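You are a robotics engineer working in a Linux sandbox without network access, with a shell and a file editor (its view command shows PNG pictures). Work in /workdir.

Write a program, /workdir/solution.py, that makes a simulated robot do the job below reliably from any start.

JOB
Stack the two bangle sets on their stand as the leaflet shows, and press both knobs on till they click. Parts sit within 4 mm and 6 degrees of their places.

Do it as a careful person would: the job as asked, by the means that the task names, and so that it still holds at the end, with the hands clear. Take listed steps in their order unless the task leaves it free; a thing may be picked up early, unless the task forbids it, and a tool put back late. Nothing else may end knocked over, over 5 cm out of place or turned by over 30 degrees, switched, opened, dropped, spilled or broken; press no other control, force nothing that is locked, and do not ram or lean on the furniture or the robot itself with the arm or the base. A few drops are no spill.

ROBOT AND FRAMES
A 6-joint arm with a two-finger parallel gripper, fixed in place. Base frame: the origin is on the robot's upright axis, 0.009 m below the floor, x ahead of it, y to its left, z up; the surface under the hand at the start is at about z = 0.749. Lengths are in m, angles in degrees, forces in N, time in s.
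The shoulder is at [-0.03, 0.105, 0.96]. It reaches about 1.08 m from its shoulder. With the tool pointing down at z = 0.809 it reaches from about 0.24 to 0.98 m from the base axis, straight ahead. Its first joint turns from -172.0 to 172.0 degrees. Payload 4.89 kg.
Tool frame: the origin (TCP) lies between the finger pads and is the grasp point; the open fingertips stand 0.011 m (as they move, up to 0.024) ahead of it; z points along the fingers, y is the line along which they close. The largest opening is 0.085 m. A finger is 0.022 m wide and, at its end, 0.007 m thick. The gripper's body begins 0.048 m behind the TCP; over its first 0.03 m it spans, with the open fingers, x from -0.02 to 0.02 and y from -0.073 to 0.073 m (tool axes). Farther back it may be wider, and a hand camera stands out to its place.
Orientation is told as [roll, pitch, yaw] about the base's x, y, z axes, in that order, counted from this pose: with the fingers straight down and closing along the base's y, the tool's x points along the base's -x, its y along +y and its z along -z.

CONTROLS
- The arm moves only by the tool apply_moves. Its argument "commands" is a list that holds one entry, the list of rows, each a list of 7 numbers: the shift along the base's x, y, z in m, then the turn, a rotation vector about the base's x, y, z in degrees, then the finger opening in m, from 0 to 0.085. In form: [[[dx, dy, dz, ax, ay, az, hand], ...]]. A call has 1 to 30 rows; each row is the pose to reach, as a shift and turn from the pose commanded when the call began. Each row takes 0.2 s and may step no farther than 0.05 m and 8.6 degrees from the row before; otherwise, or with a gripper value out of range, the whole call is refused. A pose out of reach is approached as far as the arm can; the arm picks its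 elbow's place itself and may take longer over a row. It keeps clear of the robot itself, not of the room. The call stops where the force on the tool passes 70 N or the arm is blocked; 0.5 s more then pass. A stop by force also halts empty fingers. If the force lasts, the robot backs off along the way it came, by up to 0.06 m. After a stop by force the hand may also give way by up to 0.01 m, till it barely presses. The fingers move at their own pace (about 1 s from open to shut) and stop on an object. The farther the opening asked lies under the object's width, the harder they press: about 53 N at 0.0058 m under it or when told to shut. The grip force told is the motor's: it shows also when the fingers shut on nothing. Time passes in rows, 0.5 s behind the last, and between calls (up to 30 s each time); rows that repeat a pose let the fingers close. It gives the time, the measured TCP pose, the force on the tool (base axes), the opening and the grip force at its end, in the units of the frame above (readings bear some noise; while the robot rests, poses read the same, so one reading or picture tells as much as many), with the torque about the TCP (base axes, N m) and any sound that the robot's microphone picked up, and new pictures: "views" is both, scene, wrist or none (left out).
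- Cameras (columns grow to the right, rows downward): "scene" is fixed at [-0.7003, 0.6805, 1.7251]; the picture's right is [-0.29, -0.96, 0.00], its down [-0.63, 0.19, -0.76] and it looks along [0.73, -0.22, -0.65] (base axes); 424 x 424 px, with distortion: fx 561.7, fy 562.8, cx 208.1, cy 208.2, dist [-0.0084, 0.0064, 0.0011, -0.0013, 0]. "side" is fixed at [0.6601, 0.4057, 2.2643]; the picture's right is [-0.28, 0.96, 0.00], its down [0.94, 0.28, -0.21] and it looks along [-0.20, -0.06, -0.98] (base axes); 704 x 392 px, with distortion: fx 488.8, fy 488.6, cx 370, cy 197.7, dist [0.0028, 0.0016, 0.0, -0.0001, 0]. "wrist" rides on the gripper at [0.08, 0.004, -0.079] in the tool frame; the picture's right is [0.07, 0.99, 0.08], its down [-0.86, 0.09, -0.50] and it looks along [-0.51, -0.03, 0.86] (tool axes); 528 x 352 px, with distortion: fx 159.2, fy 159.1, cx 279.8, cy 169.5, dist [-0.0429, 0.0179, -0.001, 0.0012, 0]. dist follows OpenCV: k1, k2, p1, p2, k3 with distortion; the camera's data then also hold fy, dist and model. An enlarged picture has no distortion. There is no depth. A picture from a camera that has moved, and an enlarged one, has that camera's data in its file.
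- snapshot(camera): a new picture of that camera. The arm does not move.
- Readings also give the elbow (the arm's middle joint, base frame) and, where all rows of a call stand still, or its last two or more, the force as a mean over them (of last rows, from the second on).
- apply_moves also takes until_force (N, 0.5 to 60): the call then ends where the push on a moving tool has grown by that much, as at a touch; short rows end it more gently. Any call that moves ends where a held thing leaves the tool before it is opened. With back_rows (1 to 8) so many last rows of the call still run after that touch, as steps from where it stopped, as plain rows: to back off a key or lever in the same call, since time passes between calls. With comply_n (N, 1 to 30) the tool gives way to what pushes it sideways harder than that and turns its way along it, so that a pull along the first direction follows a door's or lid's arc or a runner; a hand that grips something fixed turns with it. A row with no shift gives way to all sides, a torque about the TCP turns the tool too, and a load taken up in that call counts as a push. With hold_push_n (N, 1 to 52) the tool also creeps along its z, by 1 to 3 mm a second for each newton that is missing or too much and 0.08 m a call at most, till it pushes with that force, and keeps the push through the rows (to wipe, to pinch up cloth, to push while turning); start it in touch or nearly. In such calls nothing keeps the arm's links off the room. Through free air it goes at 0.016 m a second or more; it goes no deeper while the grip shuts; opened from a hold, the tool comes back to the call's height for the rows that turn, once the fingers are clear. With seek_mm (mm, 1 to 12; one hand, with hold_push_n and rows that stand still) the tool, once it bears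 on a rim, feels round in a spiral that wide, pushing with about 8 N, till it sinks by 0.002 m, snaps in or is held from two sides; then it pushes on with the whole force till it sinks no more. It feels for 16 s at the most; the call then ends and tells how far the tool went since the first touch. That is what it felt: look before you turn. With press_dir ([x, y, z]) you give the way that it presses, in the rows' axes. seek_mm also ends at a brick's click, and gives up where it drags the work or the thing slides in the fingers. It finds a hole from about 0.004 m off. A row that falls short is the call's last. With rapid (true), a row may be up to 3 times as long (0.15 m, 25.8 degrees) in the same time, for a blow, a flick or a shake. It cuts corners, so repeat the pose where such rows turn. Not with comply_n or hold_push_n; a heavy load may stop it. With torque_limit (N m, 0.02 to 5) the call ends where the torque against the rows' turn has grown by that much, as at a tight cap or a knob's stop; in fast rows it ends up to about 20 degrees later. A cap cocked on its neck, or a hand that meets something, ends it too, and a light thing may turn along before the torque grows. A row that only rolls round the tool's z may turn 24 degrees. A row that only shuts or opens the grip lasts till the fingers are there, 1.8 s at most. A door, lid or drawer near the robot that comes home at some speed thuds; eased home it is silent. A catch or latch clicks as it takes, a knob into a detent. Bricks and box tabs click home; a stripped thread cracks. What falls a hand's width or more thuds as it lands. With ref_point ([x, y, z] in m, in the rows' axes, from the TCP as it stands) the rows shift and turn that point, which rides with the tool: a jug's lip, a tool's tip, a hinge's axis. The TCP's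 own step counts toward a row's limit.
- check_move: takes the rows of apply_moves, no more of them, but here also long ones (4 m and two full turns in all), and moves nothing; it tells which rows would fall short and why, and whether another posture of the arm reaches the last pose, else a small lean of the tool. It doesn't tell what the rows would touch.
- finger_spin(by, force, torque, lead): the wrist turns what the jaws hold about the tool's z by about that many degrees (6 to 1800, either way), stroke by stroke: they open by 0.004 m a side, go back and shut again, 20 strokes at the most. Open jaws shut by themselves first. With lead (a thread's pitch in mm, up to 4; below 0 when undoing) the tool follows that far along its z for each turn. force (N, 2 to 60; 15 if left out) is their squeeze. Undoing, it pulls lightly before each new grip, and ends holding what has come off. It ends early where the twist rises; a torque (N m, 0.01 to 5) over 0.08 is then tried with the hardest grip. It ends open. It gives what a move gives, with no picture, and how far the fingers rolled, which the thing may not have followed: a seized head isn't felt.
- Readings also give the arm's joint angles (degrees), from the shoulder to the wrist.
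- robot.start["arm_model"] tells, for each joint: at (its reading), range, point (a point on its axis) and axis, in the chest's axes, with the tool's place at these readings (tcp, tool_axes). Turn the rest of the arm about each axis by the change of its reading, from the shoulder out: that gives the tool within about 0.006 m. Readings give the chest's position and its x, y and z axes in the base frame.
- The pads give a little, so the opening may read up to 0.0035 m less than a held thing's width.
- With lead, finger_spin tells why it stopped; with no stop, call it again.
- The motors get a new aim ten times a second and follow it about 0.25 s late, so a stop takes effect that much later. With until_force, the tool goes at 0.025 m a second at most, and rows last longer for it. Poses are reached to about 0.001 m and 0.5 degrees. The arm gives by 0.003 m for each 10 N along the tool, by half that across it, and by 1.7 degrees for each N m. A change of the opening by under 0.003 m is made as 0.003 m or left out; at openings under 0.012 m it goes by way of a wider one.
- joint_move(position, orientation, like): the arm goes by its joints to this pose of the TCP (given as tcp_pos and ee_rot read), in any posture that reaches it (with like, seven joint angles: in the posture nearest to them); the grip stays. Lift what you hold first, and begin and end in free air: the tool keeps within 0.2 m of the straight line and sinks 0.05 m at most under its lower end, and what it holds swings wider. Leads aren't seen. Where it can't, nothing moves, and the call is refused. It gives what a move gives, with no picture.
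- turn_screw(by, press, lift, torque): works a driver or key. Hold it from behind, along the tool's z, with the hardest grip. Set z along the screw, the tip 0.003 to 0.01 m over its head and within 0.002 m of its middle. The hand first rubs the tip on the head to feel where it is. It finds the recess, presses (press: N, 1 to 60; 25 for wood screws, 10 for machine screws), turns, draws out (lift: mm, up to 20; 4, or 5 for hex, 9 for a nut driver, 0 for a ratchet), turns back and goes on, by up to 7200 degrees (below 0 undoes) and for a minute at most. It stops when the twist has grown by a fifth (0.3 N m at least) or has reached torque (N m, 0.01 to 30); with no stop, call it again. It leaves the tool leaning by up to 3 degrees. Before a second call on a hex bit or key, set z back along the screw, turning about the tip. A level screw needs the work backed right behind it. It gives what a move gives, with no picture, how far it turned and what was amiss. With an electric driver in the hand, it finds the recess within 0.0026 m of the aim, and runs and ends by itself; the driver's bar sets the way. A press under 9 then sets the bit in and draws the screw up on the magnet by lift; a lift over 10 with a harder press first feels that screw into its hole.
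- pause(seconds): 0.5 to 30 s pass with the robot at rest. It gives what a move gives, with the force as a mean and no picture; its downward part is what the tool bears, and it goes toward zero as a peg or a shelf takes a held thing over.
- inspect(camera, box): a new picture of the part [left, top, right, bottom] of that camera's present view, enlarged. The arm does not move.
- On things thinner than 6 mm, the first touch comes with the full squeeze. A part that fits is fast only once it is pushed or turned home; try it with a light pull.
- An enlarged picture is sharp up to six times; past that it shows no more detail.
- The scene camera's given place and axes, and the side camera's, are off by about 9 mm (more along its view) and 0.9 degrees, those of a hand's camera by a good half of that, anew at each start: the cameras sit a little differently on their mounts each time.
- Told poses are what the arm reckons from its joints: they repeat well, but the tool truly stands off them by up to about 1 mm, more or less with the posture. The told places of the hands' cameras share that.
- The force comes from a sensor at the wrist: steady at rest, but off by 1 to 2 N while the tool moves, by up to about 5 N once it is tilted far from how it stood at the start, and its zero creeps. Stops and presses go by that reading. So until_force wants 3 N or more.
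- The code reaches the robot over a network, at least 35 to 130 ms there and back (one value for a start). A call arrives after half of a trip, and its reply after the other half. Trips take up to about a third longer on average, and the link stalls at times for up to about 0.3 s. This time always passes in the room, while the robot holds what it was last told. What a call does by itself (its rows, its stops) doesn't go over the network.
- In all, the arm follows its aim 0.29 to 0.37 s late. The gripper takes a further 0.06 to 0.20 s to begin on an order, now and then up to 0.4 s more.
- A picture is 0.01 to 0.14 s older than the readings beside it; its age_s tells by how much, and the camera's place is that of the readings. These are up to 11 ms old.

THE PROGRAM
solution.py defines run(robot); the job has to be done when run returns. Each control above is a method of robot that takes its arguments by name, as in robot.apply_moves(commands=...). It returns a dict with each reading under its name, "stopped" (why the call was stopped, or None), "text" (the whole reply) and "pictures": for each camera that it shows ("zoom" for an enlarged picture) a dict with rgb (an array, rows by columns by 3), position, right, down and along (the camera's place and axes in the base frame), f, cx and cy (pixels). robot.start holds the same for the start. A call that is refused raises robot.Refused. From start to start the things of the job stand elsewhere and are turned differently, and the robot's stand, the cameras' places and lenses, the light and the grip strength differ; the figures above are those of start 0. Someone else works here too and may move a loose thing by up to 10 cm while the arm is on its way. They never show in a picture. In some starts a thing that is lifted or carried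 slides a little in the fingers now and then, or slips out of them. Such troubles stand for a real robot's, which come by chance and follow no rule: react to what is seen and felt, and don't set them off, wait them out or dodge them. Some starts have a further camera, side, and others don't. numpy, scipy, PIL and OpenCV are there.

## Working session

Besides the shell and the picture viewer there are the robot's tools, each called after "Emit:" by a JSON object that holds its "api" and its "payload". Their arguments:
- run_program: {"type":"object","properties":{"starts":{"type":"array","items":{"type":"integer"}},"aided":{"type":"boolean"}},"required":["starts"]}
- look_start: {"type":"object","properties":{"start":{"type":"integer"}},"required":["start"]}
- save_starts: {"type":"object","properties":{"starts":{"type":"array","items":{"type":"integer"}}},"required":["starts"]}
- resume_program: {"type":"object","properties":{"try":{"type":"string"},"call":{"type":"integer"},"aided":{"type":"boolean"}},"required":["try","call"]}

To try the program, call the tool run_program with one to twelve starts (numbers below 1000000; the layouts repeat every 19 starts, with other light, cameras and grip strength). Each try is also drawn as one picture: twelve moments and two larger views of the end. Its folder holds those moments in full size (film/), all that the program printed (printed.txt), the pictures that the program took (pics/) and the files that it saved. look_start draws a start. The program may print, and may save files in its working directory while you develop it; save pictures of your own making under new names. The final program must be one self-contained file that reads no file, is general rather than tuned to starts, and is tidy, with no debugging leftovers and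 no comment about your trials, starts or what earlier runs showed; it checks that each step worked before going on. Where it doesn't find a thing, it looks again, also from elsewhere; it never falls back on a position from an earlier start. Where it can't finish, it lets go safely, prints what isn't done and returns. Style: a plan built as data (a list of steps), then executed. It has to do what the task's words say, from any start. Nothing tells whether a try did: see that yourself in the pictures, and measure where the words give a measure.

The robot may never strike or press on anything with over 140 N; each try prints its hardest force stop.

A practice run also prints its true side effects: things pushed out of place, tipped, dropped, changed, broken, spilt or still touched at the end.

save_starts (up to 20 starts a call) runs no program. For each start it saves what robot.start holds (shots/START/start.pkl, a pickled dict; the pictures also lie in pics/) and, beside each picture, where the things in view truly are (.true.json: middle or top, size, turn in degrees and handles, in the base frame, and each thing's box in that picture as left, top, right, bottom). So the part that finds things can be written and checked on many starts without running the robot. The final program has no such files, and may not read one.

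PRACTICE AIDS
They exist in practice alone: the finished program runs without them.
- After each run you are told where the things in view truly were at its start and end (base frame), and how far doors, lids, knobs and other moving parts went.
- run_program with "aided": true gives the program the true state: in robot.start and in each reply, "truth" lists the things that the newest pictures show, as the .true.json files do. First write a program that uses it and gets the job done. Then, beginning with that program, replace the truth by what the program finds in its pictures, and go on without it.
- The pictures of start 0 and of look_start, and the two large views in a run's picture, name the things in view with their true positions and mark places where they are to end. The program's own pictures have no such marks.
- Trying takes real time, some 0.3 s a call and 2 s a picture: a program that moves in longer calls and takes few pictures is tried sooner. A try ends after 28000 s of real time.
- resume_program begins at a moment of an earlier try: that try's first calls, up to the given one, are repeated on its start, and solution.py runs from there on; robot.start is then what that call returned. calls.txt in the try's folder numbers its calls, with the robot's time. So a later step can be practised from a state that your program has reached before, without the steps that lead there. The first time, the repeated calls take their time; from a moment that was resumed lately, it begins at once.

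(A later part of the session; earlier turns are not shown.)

View /tmp/m.png

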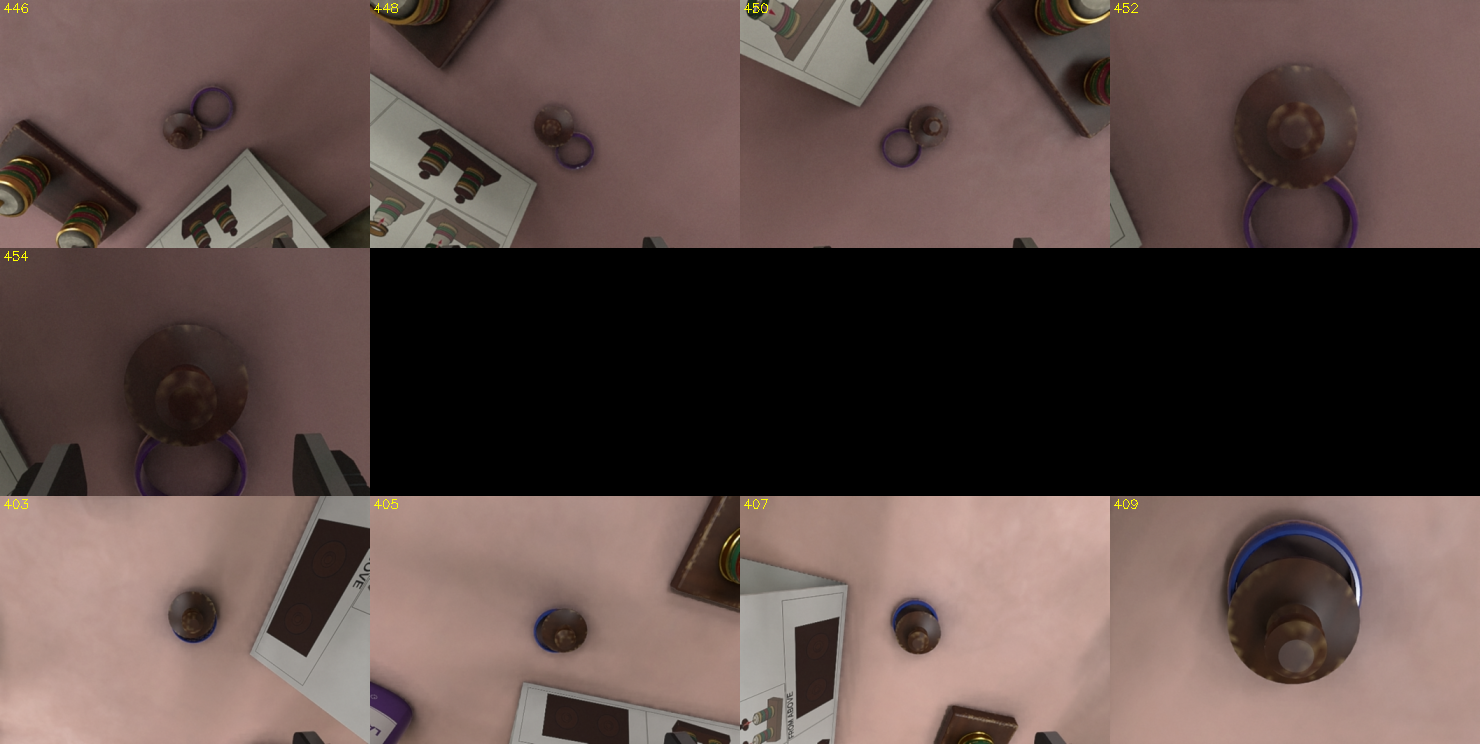

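```bash
cd /workdir && grep -n "ATTEMPTS =" src/90_plan.py && grep -n "def close_on\|FINGER_PLAYS =" src/80_hands.py && sed -n '/    guesses = \[\]/,$p' src/40_loose.py | cut -c1-150; grep "\[407\]" runs/025_start66/trace.txt
```

```text
4:ATTEMPTS = 14
4:FINGER_PLAYS = (0.018, 0.007)
103:    def close_on(self, part, grasp):
    guesses = []
    for tilt in range(0, 181 if kind == "knob" else 91, 15):
        for turn in np.linspace(0, 360, 1 + int(19 * np.sin(np.radians(tilt))), endpoint=False):
            frame = frame_about(heading(turn) * np.sin(np.radians(tilt)) + UP * np.cos(np.radians(tilt)))
            score = mean_on_circle(in_free_space, frame, 0.028) - 0.7 * mean_on_circle(anywhere, frame, 0.041)
            guesses.append((score.max(), points[score.argmax()], frame))

    best, most = None, 0.82
    rim_height = stand.scale * (0.003 if kind == "knob" else SHAPES[kind].height / 2)
    for score, middle, frame in sorted(guesses, key=lambda guess: -guess[0])[:14]:
        def model(x):
            axis = unit(frame @ [x[3], x[4], 1])
            return Body(kind, middle + x[:3] - axis * rim_height, stand.scale, axis, stand.hides)

        x, matched = fit_outline(views, model, np.zeros(5), [0.004, 0.004, 0.007, 0.2, 0.2])
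        if score > 0.15 and matched > most and model(x).span[0] > stand.table_z - 0.003:
            best, most = model(x), matched
    trace("fallen", kind=kind, score=max(g[0] for g in guesses), most=most, foot=best and best.foot - UP * stand.table_z, tilt=best and best.tilt, bod
    return best


[407] fallen kind=knob score=0.84170973 most=0.8182 foot=[0.5475 0.5612 0.0143] tilt=7.2332
[407] choose cost=5.0819 lean=-12
```

```bash
cd /workdir && ls -la . src dev | head -100 && cat build.sh && wc -l src/*.py
```

```text
.:
total 124
drwxr-xr-x   8 agent agent  4096 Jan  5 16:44 .
drwxr-xr-x  22 root  root   4096 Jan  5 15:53 ..
-rwxr-xr-x   1 agent agent   232 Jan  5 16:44 build.sh
drwxr-xr-x   2 agent agent  4096 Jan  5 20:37 dev
-rw-r--r--   1 agent agent   721 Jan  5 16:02 mont.py
drwxr-xr-x   2 agent agent  4096 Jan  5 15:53 pics
drwxr-xr-x 110 agent agent  4096 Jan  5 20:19 runs
drwxr-xr-x  42 agent agent  4096 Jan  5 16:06 shots
-rw-r--r--   1 agent agent 81841 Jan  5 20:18 solution.py
drwxr-xr-x   2 agent agent  4096 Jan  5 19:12 src
drwxr-xr-x   3 agent agent  4096 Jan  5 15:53 start0
-rw-r--r--   1 agent agent  1125 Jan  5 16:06 summ.py

dev:
total 204
drwxr-xr-x 2 agent agent 4096 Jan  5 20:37 .
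drwxr-xr-x 8 agent agent 4096 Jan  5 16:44 ..
-rw-r--r-- 1 agent agent 2625 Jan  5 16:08 base.py
-rw-r--r-- 1 agent agent  564 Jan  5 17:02 calls.py
-rw-r--r-- 1 agent agent 1177 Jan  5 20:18 drops.py
-rw-r--r-- 1 agent agent  982 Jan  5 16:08 e1.py
-rw-r--r-- 1 agent agent 1730 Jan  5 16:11 e2.py
-rw-r--r-- 1 agent agent 1962 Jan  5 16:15 e3.py
-rw-r--r-- 1 agent agent 4097 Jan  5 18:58 e40.py
-rw-r--r-- 1 agent agent  241 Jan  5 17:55 ed.py
-rw-r--r-- 1 agent agent 3251 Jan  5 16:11 geo.py
-rw-r--r-- 1 agent agent  313 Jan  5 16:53 holds.py
-rw-r--r-- 1 agent agent 1348 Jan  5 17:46 knobs.py
-rw-r--r-- 1 agent agent 4183 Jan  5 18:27 lib.py
-rw-r--r-- 1 agent agent  480 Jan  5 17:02 moved.py
-rw-r--r-- 1 agent agent  657 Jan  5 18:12 off.py
-rw-r--r-- 1 agent agent 1185 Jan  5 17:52 probe.py
-rw-r--r-- 1 agent agent 1772 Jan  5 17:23 rep.py
-rw-r--r-- 1 agent agent  172 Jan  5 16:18 t1.py
-rw-r--r-- 1 agent agent  944 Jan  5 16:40 t10.py
-rw-r--r-- 1 agent agent 1442 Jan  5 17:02 t11.py
-rw-r--r-- 1 agent agent 1097 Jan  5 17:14 t12.py
-rw-r--r-- 1 agent agent  981 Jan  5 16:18 t2.py
-rw-r--r-- 1 agent agent  632 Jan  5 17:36 t20.py
-rw-r--r-- 1 agent agent  764 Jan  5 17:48 t21.py
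-rw-r--r-- 1 agent agent  734 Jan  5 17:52 t22.py
-rw-r--r-- 1 agent agent  692 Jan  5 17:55 t23.py
-rw-r--r-- 1 agent agent 1344 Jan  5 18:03 t24.py
-rw-r--r-- 1 agent agent 1592 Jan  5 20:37 t25.py
-rw-r--r-- 1 agent agent  190 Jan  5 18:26 t26.py
-rw-r--r-- 1 agent agent  859 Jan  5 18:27 t27.py
-rw-r--r-- 1 agent agent  899 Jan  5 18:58 t28.py
-rw-r--r-- 1 agent agent 1441 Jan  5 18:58 t29.py
-rw-r--r-- 1 agent agent 1091 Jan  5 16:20 t3.py
-rw-r--r-- 1 agent agent  802 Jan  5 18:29 t30.py
-rw-r--r-- 1 agent agent 1301 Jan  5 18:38 t31.py
-rw-r--r-- 1 agent agent  709 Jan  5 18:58 t32.py
-rw-r--r-- 1 agent agent  343 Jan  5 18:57 t33.py
-rw-r--r-- 1 agent agent 1843 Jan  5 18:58 t34.py
-rw-r--r-- 1 agent agent  870 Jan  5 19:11 t35.py
-rw-r--r-- 1 agent agent 1678 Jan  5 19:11 t36.py
-rw-r--r-- 1 agent agent 1499 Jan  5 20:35 t37.py
-rw-r--r-- 1 agent agent  675 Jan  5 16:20 t4.py
-rw-r--r-- 1 agent agent  510 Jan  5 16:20 t5.py
-rw-r--r-- 1 agent agent 1579 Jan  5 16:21 t6.py
-rw-r--r-- 1 agent agent  662 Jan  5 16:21 t7.py
-rw-r--r-- 1 agent agent  787 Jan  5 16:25 t8.py
-rw-r--r-- 1 agent agent 1224 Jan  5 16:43 t9.py
-rw-r--r-- 1 agent agent 1893 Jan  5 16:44 wrap.py

src:
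total 108
drwxr-xr-x 2 agent agent  4096 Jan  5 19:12 .
drwxr-xr-x 8 agent agent  4096 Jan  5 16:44 ..
-rw-r--r-- 1 agent agent  1643 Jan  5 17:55 00_head.py
-rw-r--r-- 1 agent agent  4271 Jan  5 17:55 10_parts.py
-rw-r--r-- 1 agent agent  6849 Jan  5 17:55 20_view.py
-rw-r--r-- 1 agent agent  4834 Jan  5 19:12 30_stand.py
-rw-r--r-- 1 agent agent 10381 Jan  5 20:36 40_loose.py
-rw-r--r-- 1 agent agent  4419 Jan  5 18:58 50_leaflet.py
-rw-r--r-- 1 agent agent  2515 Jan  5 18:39 55_clutter.py
-rw-r--r-- 1 agent agent 12103 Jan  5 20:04 60_arm.py
-rw-r--r-- 1 agent agent 14931 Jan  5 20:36 70_job.py
-rw-r--r-- 1 agent agent 15888 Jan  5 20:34 80_hands.py
-rw-r--r-- 1 agent agent  1958 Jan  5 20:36 90_plan.py
#!/bin/bash
cd /workdir
if [ "$1" = final ]; then cat src/*.py | grep -v '^ *trace(' > solution.py; else cat src/*.py $1 dev/wrap.py > solution.py; fi
python3 -c "import ast;ast.parse(open('solution.py').read())"; wc -l solution.py
   58 src/00_head.py
  107 src/10_parts.py
  151 src/20_view.py
  117 src/30_stand.py
  188 src/40_loose.py
   80 src/50_leaflet.py
   52 src/55_clutter.py
  247 src/60_arm.py
  274 src/70_job.py
  320 src/80_hands.py
   48 src/90_plan.py
 1642 total
```

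```bash
cd /workdir && cat src/40_loose.py
```

```text
# ---------------------------------------------------------------- finding loose parts

# Usual hue (degrees, in the redness-blueness plane, against the posts' cream) of each bangle,
# and how deep a part's colour is at the least where the picture shows it unblurred.
USUAL_HUES = {"red": -4, "gold": -70, "green": -146, "blue": 93, "purple": 54}
LEAST_DEPTHS = {"red": 0.42, "gold": 0.33, "green": 0.14, "blue": 0.2, "purple": 0.3, "knob": 0.1}
SURE_MATCH = 0.72           # share of an outline that has to lie on edges to count as a part
FAIR_MATCH = 0.52           # and to confirm a part that is already known


def round_things(view, level, scale):
    """Places on a level round which the picture's edges run in part-sized circles."""
    cell = 0.0015 * scale
    grid, pixels = view.top_down(level + 0.006 * scale, cell)
    blur = max(0.4 * cell * view.f / (view.eye[2] - level), 0.3)
    tones = sample(cv2.GaussianBlur(view.tones, (0, 0), blur), pixels) * np.float32([0.7, 1, 1])
    slope = np.gradient(tones, axis=0) + 1j * np.gradient(tones, axis=1)
    grain = (slope ** 2).sum(2) / ((np.abs(slope) ** 2).sum(2) + 0.04 ** 2) * view.shows(pixels, 1)
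    span = np.arange(-23, 24)
    offset = span[:, None] + 1j * span[None, :]
    band = (np.abs(offset) > 15) & (np.abs(offset) < 22)
    kernel = band * np.exp(2j * np.angle(offset)) / band.sum()
    score = sum(cv2.filter2D(part(grain), -1, part(kernel), borderType=cv2.BORDER_CONSTANT)
                for part in (np.real, np.imag))
    return [at_height(grid[index], level) for index in peaks(score, 21, 0.27)[:24]]


def tones_round(view, body, radius, heights, arc=180):
    """Tones seen on circles (mm at scale 1) round a body's axis, within `arc` of its near side."""
    near = bearing((view.eye - body.foot) @ body.frame)
    local = np.array([heading(near + turn) * radius + UP * z
                      for z in heights for turn in np.linspace(-arc, arc, 40)])
    pixels = view.project(body.foot + local @ body.frame.T * body.scale / 1000)
    return sample(view.tones, pixels[None])[0]


def deepest_tint(tones, white, share=0.5):
    """Redness and blueness of the most deeply coloured share of these tones."""
    tints = tones.reshape(-1, 3)[:, 1:] - white
    depth = np.linalg.norm(tints, axis=1)
    return np.median(tints[depth >= np.quantile(depth, 1 - share)], 0)


class Palette:
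    """The tones of the posts, the table top and the bangles, as this camera shows them in this light."""

    def __init__(self, views, stand, hues):
        def median_tone(middles, radii):
            points = np.array([middle + heading(turn) * radius for middle, turn, radius
                               in product(middles, range(0, 360, 10), radii)])
            pixels = [view.project(points) for view in views]
            return np.median(np.concatenate([sample(view.tones, spots[None])[0][view.shows(spots)]
                                             for view, spots in zip(views, pixels)]), 0)

        self.white = median_tone(stand.pins, [0.012])[1:]
        self.table = median_tone([at_height(stand.middle, stand.table_z)], [0.14, 0.17])
        self.hues = hues

    def name(self, tint):
        """The bangle colour that a tint (redness, blueness) stands for; None if it is too pale."""
        name = min(self.hues, key=lambda name: abs(wrap(bearing(tint) - self.hues[name])))
        return name if np.linalg.norm(tint) > LEAST_DEPTHS[name] / 2 else None

    def like_table(self, tones):
        off = tones - self.table
        glare = np.maximum(tones[..., 0] - 5.1, 0)      # very bright pixels lose their colour
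        return (np.hypot(off[..., 1] / (0.065 + 0.35 * glare), off[..., 2] / 0.06) < 1) & (off[..., 0] > -0.8)

    def bare_table(self, view):
        """Mask of the pixels that show the bare table top: wide smooth patches of its colour."""
        tones = cv2.GaussianBlur(view.tones, (0, 0), 0.8)
        slope = np.linalg.norm(np.gradient(tones * [0.5, 1, 1], axis=(0, 1)), axis=(0, 3))
        patches, _ = ndimage.label(self.like_table(tones) & (slope < 0.014))
        return np.float32((patches > 0) & (np.bincount(patches.ravel())[patches] > 1200))


def identify(view, spot, scale, palette, least=SURE_MATCH):
    """The part that lies flat near this spot and how well it fits the picture, or (None, 0)."""
    def fitted(kind, guess, spread):
        def model(xy):
            return Body(kind, at_height(xy, spot[2]), scale)
        xy, matched = fit_outline([view], model, guess[:2], [spread, spread])
        return model(xy), matched

    rough = Body("knob", spot, scale)
    inside = np.median(tones_round(view, rough, 17, [7]), 0)
    around = np.quantile(tones_round(view, rough, 45, [3])[:, 0], 0.7)
    ring, ring_match = fitted("red", spot, 0.006)
    if inside[0] < around - 0.55 and inside[1] - palette.white[0] > 0.1:
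        knob, knob_match = fitted("knob", spot, 0.007)
        if knob_match > max(ring_match, 0.83 * least):
            return knob, knob_match
    kind = palette.name(deepest_tint(tones_round(view, ring, 27.7, [8, 12], arc=110), palette.white))
    if kind and ring_match > 0.7 * least:
        ring, ring_match = fitted(kind, ring.foot, 0.003)
        if ring_match > least:
            return ring, ring_match
    return None, 0.0


def fully_shows(view, spot, scale):
    rim = spot + np.array([heading(turn) for turn in range(0, 360, 45)]) * PART_RADIUS * scale
    return view.shows(view.project(np.r_[rim, rim + UP * 0.016]), 2).all()


def sightings_in(view, stand, palette, least=SURE_MATCH):
    """The parts that a view shows flat on the table, each with how clearly it shows (0 to 1)."""
    for spot in round_things(view, stand.table_z, stand.scale):
        if (fully_shows(view, spot, stand.scale) and stand.gap(spot[None])[0] > 0.015
                and not stand.hides(view.eye, spot[None])[0]):
            part, matched = identify(view, spot, stand.scale, palette, least)
            table_round_it = palette.like_table(tones_round(view, part, 45, [3])).mean() if part else 0
            if table_round_it > 0.3:
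                yield part, matched * table_round_it


def find_parts(views, stand, palette):
    """The parts that lie flat on the table, each as the views that show it agree."""
    sightings = [(part, clearness, clearness * unit(view.eye - part.foot)[2])
                 for view in views for part, clearness in sightings_in(view, stand, palette)]
    votes = {}
    for part, _, own_vote in sightings:
        clearness, vote = np.sum([weights for other, *weights in sightings
                                  if other.kind == part.kind and apart(other.foot, part.foot) < 0.015], 0)
        if clearness > 0.55:
            votes[part] = vote + own_vote
    parts = []
    for part in sorted(votes, key=votes.get, reverse=True):
        if all(apart(part.foot, other.foot) > 0.03 for other in parts):
            parts.append(part)
    return parts


def likeness(view, kind, palette):
    """For each pixel, whether it may show the rim of a part of this kind."""
    tints = view.tones[..., 1:] - palette.white
    hue, depth = bearing(np.moveaxis(tints, 2, 0)), np.linalg.norm(tints, axis=2)
    own_hue = palette.hues["red"] - 10 if kind == "knob" else palette.hues[kind]
    alike = (np.abs(wrap(hue - own_hue)) < 32) & (depth > LEAST_DEPTHS[kind])
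    alike = ndimage.binary_opening(alike & ~palette.like_table(view.tones))
    if kind == "knob":
        slope = np.linalg.norm(np.gradient(view.tones, axis=(0, 1)), axis=(0, 3))
        return ndimage.binary_dilation(alike) * np.clip(slope / 0.02 - 0.7, 0, 1)
    return alike


def find_fallen(views, kind, around, stand, palette, others):
    """A part of this kind, other than `others`, that lies near a point in any pose; or None."""
    cell, pad = 0.004, 12
    span, levels = np.arange(-0.16, 0.16, cell), np.arange(0, 0.14, cell)
    grid = np.stack(np.meshgrid(span, span, levels, indexing="ij"), -1) + at_height(around, stand.table_z)
    points, votes = grid.reshape(-1, 3), []
    for view in views:
        reach = 1 + int(cell * view.f / np.linalg.norm(view.eye - around))
        image = ndimage.maximum_filter(np.float32(likeness(view, kind, palette)), reach)
        image = ndimage.uniform_filter(image, reach)
        pixels = view.project(points.reshape(len(span), -1, 3))
        votes.append((sample(image, pixels) * view.shows(pixels)).ravel())
    free = np.minimum(stand.gap(points), gap_to_cylinders(points, [part.top for part in others], 0.033)) > 0.001
    volume = (np.mean(votes, 0) ** 2).reshape(grid.shape[:3])
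    anywhere, in_free_space = np.pad(volume, pad), np.pad(volume * free.reshape(volume.shape), pad)

    def mean_on_circle(padded, frame, radius):
        circle = np.array([heading(angle) for angle in range(0, 360, 15)]) @ frame.T * radius * stand.scale
        return sum(padded[i:i + len(span), j:j + len(span), k:k + len(levels)]
                   for i, j, k in np.rint(circle / cell).astype(int) + pad) / len(circle)

    guesses = []
    for tilt in range(0, 181 if kind == "knob" else 91, 15):
        for turn in np.linspace(0, 360, 1 + int(19 * np.sin(np.radians(tilt))), endpoint=False):
            frame = frame_about(heading(turn) * np.sin(np.radians(tilt)) + UP * np.cos(np.radians(tilt)))
            score = mean_on_circle(in_free_space, frame, 0.028) - 0.7 * mean_on_circle(anywhere, frame, 0.041)
            guesses.append((score.max(), points[score.argmax()], frame))

    best, most = None, 0.82
    rim_height = stand.scale * (0.003 if kind == "knob" else SHAPES[kind].height / 2)
    for score, middle, frame in sorted(guesses, key=lambda guess: -guess[0])[:14]:
        def model(x):
            axis = unit(frame @ [x[3], x[4], 1])
            return Body(kind, middle + x[:3] - axis * rim_height, stand.scale, axis, stand.hides)

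        x, matched = fit_outline(views, model, np.zeros(5), [0.004, 0.004, 0.007, 0.2, 0.2])
        if score > 0.15 and matched > most and model(x).span[0] > stand.table_z - 0.003:
            best, most = model(x), matched
    trace("fallen", kind=kind, score=max(g[0] for g in guesses), most=most, foot=best and best.foot - UP * stand.table_z, tilt=best and best.tilt, body=best, _around=around, _others=[(p.kind, p.foot) for p in others], _pins=stand.pins.copy(), _stacks=[list(k) for k in stand.stacks])
    return best
```

```bash
cd /workdir && cat src/00_head.py src/10_parts.py src/20_view.py src/30_stand.py
```

```text
"""Stack two bangle sets on their stand as the leaflet shows, and press the knobs on.

The hand camera surveys the table, is calibrated on the stand's brass pins and reads the
leaflet.  The leaflet's layers become a list of steps; each step is done, checked, and
tried again if it did not work.  Lengths are in m and angles in degrees unless noted.
"""
from collections import namedtuple
from dataclasses import dataclass, field, replace
from functools import cached_property
from itertools import combinations, product

import cv2
import numpy as np
from scipy import ndimage
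from scipy.optimize import least_squares
from scipy.spatial import cKDTree
from scipy.spatial.transform import Rotation

UP = np.array([0.0, 0.0, 1.0])
ROUGH_TABLE_Z = 0.745       # only aims the first pictures; the height is then measured


class Trouble(Exception):
    """A step did not work out."""


def unit(v):
    return v / np.maximum(np.linalg.norm(v, axis=-1, keepdims=True), 1e-12)


def heading(degrees):
    a = np.radians(degrees)
    return np.array([np.cos(a), np.sin(a), 0.0])


def bearing(v):
    return np.degrees(np.arctan2(v[1], v[0]))


def wrap(degrees):
    return (degrees + 180.0) % 360.0 - 180.0


def at_height(point, z):
    return np.array([point[0], point[1], z])


def apart(a, b):
    """Distance between two points as seen from above."""
    return float(np.hypot(a[0] - b[0], a[1] - b[1]))


def frame_about(axis):
    """The least rotation that takes the vertical to this axis."""
    hinge = np.cross(UP, axis) + [1e-12, 0.0, 0.0]
    return Rotation.from_rotvec(unit(hinge) * np.arccos(np.clip(axis[2], -1, 1))).as_matrix()


# ---------------------------------------------------------------- the parts

# Each part is a solid of revolution.  Profiles are (radius, height) in mm at scale 1:
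# `solids` are convex pieces, `bore` is the hole.  The scale is measured on the stand.
Shape = namedtuple("Shape", "solids bore height")
WIDE_BANGLE = Shape([[(28.8, 0.3), (29.5, 1.6), (29.5, 14.4), (28.8, 15.7)]],
                    [(26.0, 0.6), (26.0, 14.8), (26.6, 15.8)], 0.016)
SLIM_BANGLE = Shape([[(28.2, 0.3), (29.0, 2.5), (29.5, 6.5), (29.0, 10.5), (28.2, 12.7)]],
                    [(26.0, 0.6), (26.0, 12.4)], 0.013)
SHAPES = {
    "gold": WIDE_BANGLE, "green": SLIM_BANGLE, "red": SLIM_BANGLE,
    "blue": SLIM_BANGLE, "purple": SLIM_BANGLE,
    "knob": Shape([[(28.3, 0.0), (28.45, 5.0)],
                   [(8.0, 15.0), (12.5, 22.0), (12.5, 30.0), (7.0, 35.0)]], [], 0.035),
    "pin": Shape([[(4.0, 0.0), (4.0, 8.5), (3.0, 10.0)]], [], 0.010),
}
PART_RADIUS = 0.0295
POST_SPACING = 0.110
POST_RADIUS = 0.024
POST_TOP = 0.100
PLATE_TOP = 0.024
PLATE_HALF = (0.110, 0.055)


@dataclass(eq=False)
class Body:
    """A part in space: `foot` is the middle of its underside."""
    kind: str
    foot: np.ndarray
    scale: float
    axis: np.ndarray = field(default_factory=UP.copy)
    hidden: object = None       # optional test (eye, points) -> which of them can't be seen

    @property
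    def shape(self):
        return SHAPES[self.kind]

    @property
    def height(self):
        return self.shape.height * self.scale

    @property
    def tilt(self):
        return float(np.degrees(np.arccos(np.clip(self.axis[2], -1, 1))))

    @cached_property
    def span(self):
        """The heights of its lowest and its highest point."""
        radius, z = self.circles.T
        middles, dips = self.foot[2] + z * self.axis[2], radius * np.hypot(*self.axis[:2])
        return np.min(middles - dips), np.max(middles + dips)

    @property
    def top(self):
        return at_height(self.foot, self.span[1])

    @cached_property
    def frame(self):
        return frame_about(self.axis)

    @cached_property
    def circles(self):
        return np.array(sum(self.shape.solids, []) + self.shape.bore) * self.scale / 1000

    def points(self, marks, turn=0.0):
        """Places of marks, given as (circle numbers, angles in radians)."""
        radius, z = self.circles[marks[0]].T
        local = np.c_[radius * np.cos(marks[1] + turn), radius * np.sin(marks[1] + turn), z]
        return self.foot + local @ self.frame.T

    def outline(self, view, count=56):
        """Marks along the silhouette of each piece and of the bore, as this view sees them."""
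        eye = (view.eye - self.foot) @ self.frame
        eye[2] = np.copysign(max(abs(eye[2]), 2 * self.height), eye[2])
        angles = np.arange(count) * 2 * np.pi / count
        outward = np.c_[np.cos(angles), np.sin(angles)]
        swell = eye[2] / (eye[2] - self.circles[:, 1])
        centres, radii = np.outer(1 - swell, eye[:2]), self.circles[:, 0] * swell
        extent = outward @ centres.T + radii

        def within(rim):
            """Whether each mark on this rim lies inside each of the circles, as seen."""
            spots = centres[rim] + outward * radii[rim, None]
            return np.linalg.norm(spots[:, None] - centres, axis=2) <= radii + 1e-4

        numbers, turns, first = [], [], 0
        bore = len(self.circles) - len(self.shape.bore)
        for solid in self.shape.solids:
            own = np.arange(first, first + len(solid))
            rim = first + np.argmax(extent[:, own], 1)
            bare = ~np.delete(within(rim)[:, :bore], own, 1).any(1) | (first > 0 and eye[2] > 0)
            numbers.append(rim[bare])
            turns.append(angles[bare])
            first += len(solid)
        if self.shape.bore:
            rim = bore + np.argmin(extent[:, bore:], 1)
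            through = within(rim)[:, bore:].all(1)
            numbers.append(rim[through])
            turns.append(angles[through])
        marks = np.concatenate(numbers), np.concatenate(turns)
        points = self.points(marks)
        seen = view.shows(view.project(points), 2)
        if self.hidden:
            seen &= ~self.hidden(view.eye, points)
        return marks[0][seen], marks[1][seen]


# ---------------------------------------------------------------- pictures

TONES = np.array([[1 / 3, 1, 0], [1 / 3, -1, -1], [1 / 3, 0, 1]], np.float32)


class View:
    """An undistorted picture and its camera.

    `mount` is the error of the told camera pose (shift, rotation vector; camera axes).
    All hand camera views share one such array, so calibrating it corrects them all.
    """

    def __init__(self, picture, mount):
        self.rgb = np.asarray(picture["rgb"])
        self.f = picture["f"]
        self.middle = np.array([picture["cx"], picture["cy"]]) - 0.5
        u, _, vt = np.linalg.svd(np.array([picture[k] for k in ("right", "down", "along")]).T)
        self.told_axes = u @ vt
        self.told_eye = np.array(picture["position"], float)
        self.mount = mount

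    @property
    def eye(self):
        return self.told_eye + self.told_axes @ self.mount[:3]

    @property
    def axes(self):
        return self.told_axes @ cv2.Rodrigues(self.mount[3:])[0]

    @cached_property
    def colours(self):
        return cv2.GaussianBlur(self.rgb.astype(np.float32), (0, 0), 0.7) + 12

    @cached_property
    def tones(self):
        """Log brightness, redness and blueness of each pixel; shade alters only the first."""
        return np.log(self.colours) @ TONES

    def project(self, points):
        local = (np.asarray(points) - self.eye) @ self.axes
        return local[..., :2] / np.maximum(local[..., 2:], 1e-3) * self.f + self.middle

    def shows(self, pixels, margin=0):
        height, width = self.rgb.shape[:2]
        return np.all((pixels >= margin) & (pixels <= [width - 1 - margin, height - 1 - margin]), -1)

    def rays(self, pixels):
        flat = (np.asarray(pixels, float) - self.middle) / self.f
        return np.concatenate([flat, np.ones_like(flat[..., :1])], -1) @ self.axes.T

    def on_plane(self, pixels, z):
        rays = self.rays(pixels)
        return self.eye + rays * (z - self.eye[2]) / np.minimum(rays[..., 2:], -1e-3)

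    def top_down(self, z, cell):
        """A grid of points on the level z, and the pixel at which each of them shows."""
        height, width = self.rgb.shape[:2]
        corners = self.on_plane([[0, 0], [width, 0], [0, height], [width, height]], z)[:, :2]
        eye, span = self.eye[:2], 1.5 * abs(self.eye[2] - z)
        corners = np.clip(corners, eye - span, eye + span)
        xs, ys = (np.arange(a, b + 2 * cell, cell) for a, b in zip(corners.min(0), corners.max(0)))
        grid = np.stack(np.broadcast_arrays(xs[:, None], ys[None, :], z), -1)
        return grid, self.project(grid)


def sample(image, pixels):
    pixels = np.clip(pixels, -9, 9999).astype(np.float32)
    return cv2.remap(image, pixels[..., 0], pixels[..., 1], cv2.INTER_LINEAR,
                     borderMode=cv2.BORDER_REPLICATE)


def ring_mean(image, inner, outer):
    """Mean of the image over a ring (radii in pixels) round each pixel."""
    span = np.arange(-int(outer), int(outer) + 1)
    radius = np.hypot(span[:, None], span[None, :])
    kernel = ((radius >= inner) & (radius <= outer)).astype(np.float32)
    return cv2.filter2D(image, -1, kernel / kernel.sum(), borderType=cv2.BORDER_REPLICATE)


def peaks(score, spacing, least):
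    """Indices of the local maxima over `least`, best first."""
    found = np.argwhere((score >= ndimage.maximum_filter(score, int(spacing))) & (score > least))
    return sorted(map(tuple, found), key=lambda index: -score[index])


def edge_strength(view, pixels, normals, offsets):
    """How sharply the colour changes across an outline, at offsets along its normals."""
    along = pixels[:, None] + offsets[None, :, None] * normals[:, None]
    beside = (normals[:, ::-1] * [1, -1])[:, None]
    colours = sum(sample(view.colours, along + k * beside) for k in (-1.2, 0, 1.2))
    change = np.gradient(colours, offsets, axis=1) / ndimage.uniform_filter1d(colours, 49, axis=1)
    return np.linalg.norm(change @ TONES * [0.7, 1, 1], axis=2) * view.shows(along, 1)


def fit_outline(views, model, guess, spread):
    """Fit the parameters of model(parameters) -> Body to the edges in these views.

    Searches within `spread` of the guess, coarse to fine.  Returns the parameters and the
    share of the visible outline that then lies on an edge.
    """
    x, spread = np.array(guess, float), np.array(spread, float)
    trials = np.random.default_rng(0).uniform(-1, 1, (150 * len(x) ** 2, len(x)))
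    trials[0] = 0

    def linearised():
        """For each view: outline pixels, their normals, and their shift for each parameter."""
        body, nudged = model(x), [model(x + d) for d in np.diag(spread * 0.01)]
        for view in views:
            marks = body.outline(view)
            pixels = view.project(body.points(marks))
            tangent = unit(view.project(body.points(marks, 0.01)) - pixels)
            normals = tangent[:, ::-1] * [1, -1]
            shift = [np.sum((view.project(b.points(marks)) - pixels) * normals, 1) for b in nudged]
            if len(pixels):
                yield view, pixels, normals, np.array(shift).T * 100

    for share in (1.0, 0.45, 0.2, 0.1):
        score, widest = np.zeros(len(trials)), 0.0
        for view, pixels, normals, shift in linearised():
            moved = trials @ shift.T * share
            reach = min(np.abs(moved).max(), 150.0)
            widest = max(widest, reach)
            offsets = np.arange(-reach - 2, reach + 2.5, 0.5)
            edges = np.tanh(edge_strength(view, pixels, normals, offsets) / 0.08)
            edges = ndimage.maximum_filter1d(edges, 1 + 2 * int(reach * len(x) / 20), axis=1)
            index = np.clip(np.rint((moved - offsets[0]) * 2).astype(int), 0, len(offsets) - 1)
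            score += edges[np.arange(len(pixels)), index].sum(1)
        x = x + trials[np.argmax(score)] * share * spread
        if widest < 5:
            break

    offsets, matched = np.arange(-3, 3.1, 0.25), 0.0
    for _ in range(3):
        shifts, misses, weights = [], [], []
        for view, pixels, normals, shift in linearised():
            edges = edge_strength(view, pixels, normals, offsets)
            crest = edges >= ndimage.maximum_filter1d(edges, 7, axis=1)
            best = np.argmax(crest * edges / (1 + offsets ** 2), 1)
            shifts.append(shift)
            misses.append(offsets[best])
            weights.append(np.clip(edges[np.arange(len(best)), best] / 0.025 - 0.6, 0, 1))
        if not shifts:
            break
        shift, miss, weight = map(np.concatenate, (shifts, misses, weights))
        matched = float(np.sum(weight * (np.abs(miss) < 1.6)) / max(len(miss), 24))
        weight = weight / (1 + miss ** 2)
        normal = shift.T @ (shift * weight[:, None]) + np.eye(len(x))
        x = x + np.linalg.solve(normal, shift.T @ (weight * miss)) * spread
    return x, matched


# ---------------------------------------------------------------- the stand

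def signed_gap(beyond):
    """Distance to a solid (below 0 inside), from how far points lie beyond each of its faces."""
    return np.linalg.norm(np.maximum(beyond, 0), axis=-1) + np.minimum(beyond.max(-1), 0)


def gap_to_cylinders(points, tops, radius):
    """Distance from each point to the nearest of some upright cylinders, given by their tops."""
    offset = points[:, None] - np.reshape(tops, (-1, 3))
    beside = np.linalg.norm(offset[..., :2], axis=2) - radius
    return signed_gap(np.dstack([beside, offset[..., 2]])).min(1, initial=1.0)


@dataclass(eq=False)
class Stand:
    """The stand, placed by the feet of the pins on its posts, and the parts that it bears."""
    pins: np.ndarray
    scale: float
    stacks: tuple = field(default_factory=lambda: ([], []))

    @property
    def middle(self):
        return self.pins.mean(0)

    @property
    def yaw(self):
        return bearing(self.pins[1] - self.pins[0])

    @property
    def table_z(self):
        return self.middle[2] - POST_TOP * self.scale

    @property
    def plate_z(self):
        return self.table_z + PLATE_TOP * self.scale

    def pin_top(self, post):
        return self.pins[post] + UP * SHAPES["pin"].height * self.scale

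    def seat(self, kind, post, layer):
        """The part as it is to sit on this post, over so many parts."""
        below = sum(SHAPES[other].height for other in self.stacks[post][:layer]) * self.scale
        z = self.pins[post][2] if kind == "knob" else self.plate_z + below
        return Body(kind, at_height(self.pins[post], z), self.scale)

    def gap(self, points, spared=None):
        """Distance from each point to the stand, leaving out the post `spared`."""
        offset = points - at_height(self.middle, self.plate_z)
        local = np.abs(offset @ np.array([heading(self.yaw), heading(self.yaw + 90)]).T)
        gaps = [signed_gap(np.c_[local - np.multiply(PLATE_HALF, self.scale), offset[:, 2]])]
        for post in {0, 1} - {spared}:
            seats = [self.seat(kind, post, layer) for layer, kind in enumerate(self.stacks[post])]
            for tops, radius in ((self.pins[post], POST_RADIUS), (self.pin_top(post), 0.004),
                                 ([seat.top for seat in seats], PART_RADIUS)):
                gaps.append(gap_to_cylinders(points, tops, radius * self.scale))
        return np.min(gaps, 0)

    def hides(self, eye, points):
        """Which of these points the stand hides from the eye."""
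        sight_lines = points + np.linspace(0.005, 0.15, 19)[:, None, None] * unit(eye - points)
        return (self.gap(sight_lines.reshape(-1, 3)) < 0).reshape(19, -1).any(0)


def find_pins(view, post_top, scale):
    """Feet of the brass pins in a view: yellow dots in the middle of an even, paler disc."""
    cell = 0.001 * scale
    grid, pixels = view.top_down(post_top + 0.005 * scale, cell)
    tones = sample(view.tones, pixels)
    dot, disc = ring_mean(tones, 0, 3.5), ring_mean(tones, 10, 16)
    uneven = np.sqrt(np.maximum(ring_mean(tones ** 2, 10, 16) - disc ** 2, 0)) @ [0.5, 2, 2]
    score = (disc[..., 2] - dot[..., 2] - uneven) * (uneven < 0.3) * view.shows(pixels, 8)

    def pin(xy):
        return Body("pin", at_height(xy, post_top), scale)

    return [pin(fit_outline([view], pin, grid[index][:2], [0.0025, 0.0025])[0]).foot
            for index in peaks(score, 30, 0.1)[:4]]


def post_pair(points, scale, slack):
    """Two of these points that stand a post spacing apart (within `slack`), or None."""
    for a, b in combinations(points, 2):
        if abs(apart(a, b) / (POST_SPACING * scale) - 1) < slack:
            return np.array([a, b])
    return None


def like_order(pair, known):
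    """The pair of points, ordered so that it runs the same way as the known pair."""
    return pair if np.dot(pair[1] - pair[0], known[1] - known[0]) > 0 else pair[::-1]


def solve_mount(sightings, mount, middles):
    """Adjust `mount` so that all sightings (view, two pixels) agree on the pins' middles.

    Returns those middles and each sighting's remaining error.
    """
    expected = np.array([0.005, 0.005, 0.012, 0.009, 0.009, 0.009])

    def unpack(x):
        mount[:] = x[:6]
        return np.c_[x[6:10].reshape(2, 2), [x[10], x[10]]]

    def errors(x):
        pins = unpack(x)
        return np.array([(view.project(pins) - pixels).ravel() / view.f
                         * np.linalg.norm(pins.mean(0) - view.eye) for view, pixels in sightings])

    def residuals(x):
        return np.r_[errors(x).ravel() / 0.0002, 0.5 * x[:6] / expected]

    first = np.r_[mount, middles[:, :2].ravel(), middles[0, 2]]
    best = least_squares(residuals, first, x_scale=0.001, loss="soft_l1").x
    return unpack(best), np.abs(errors(best)).max(1)
```

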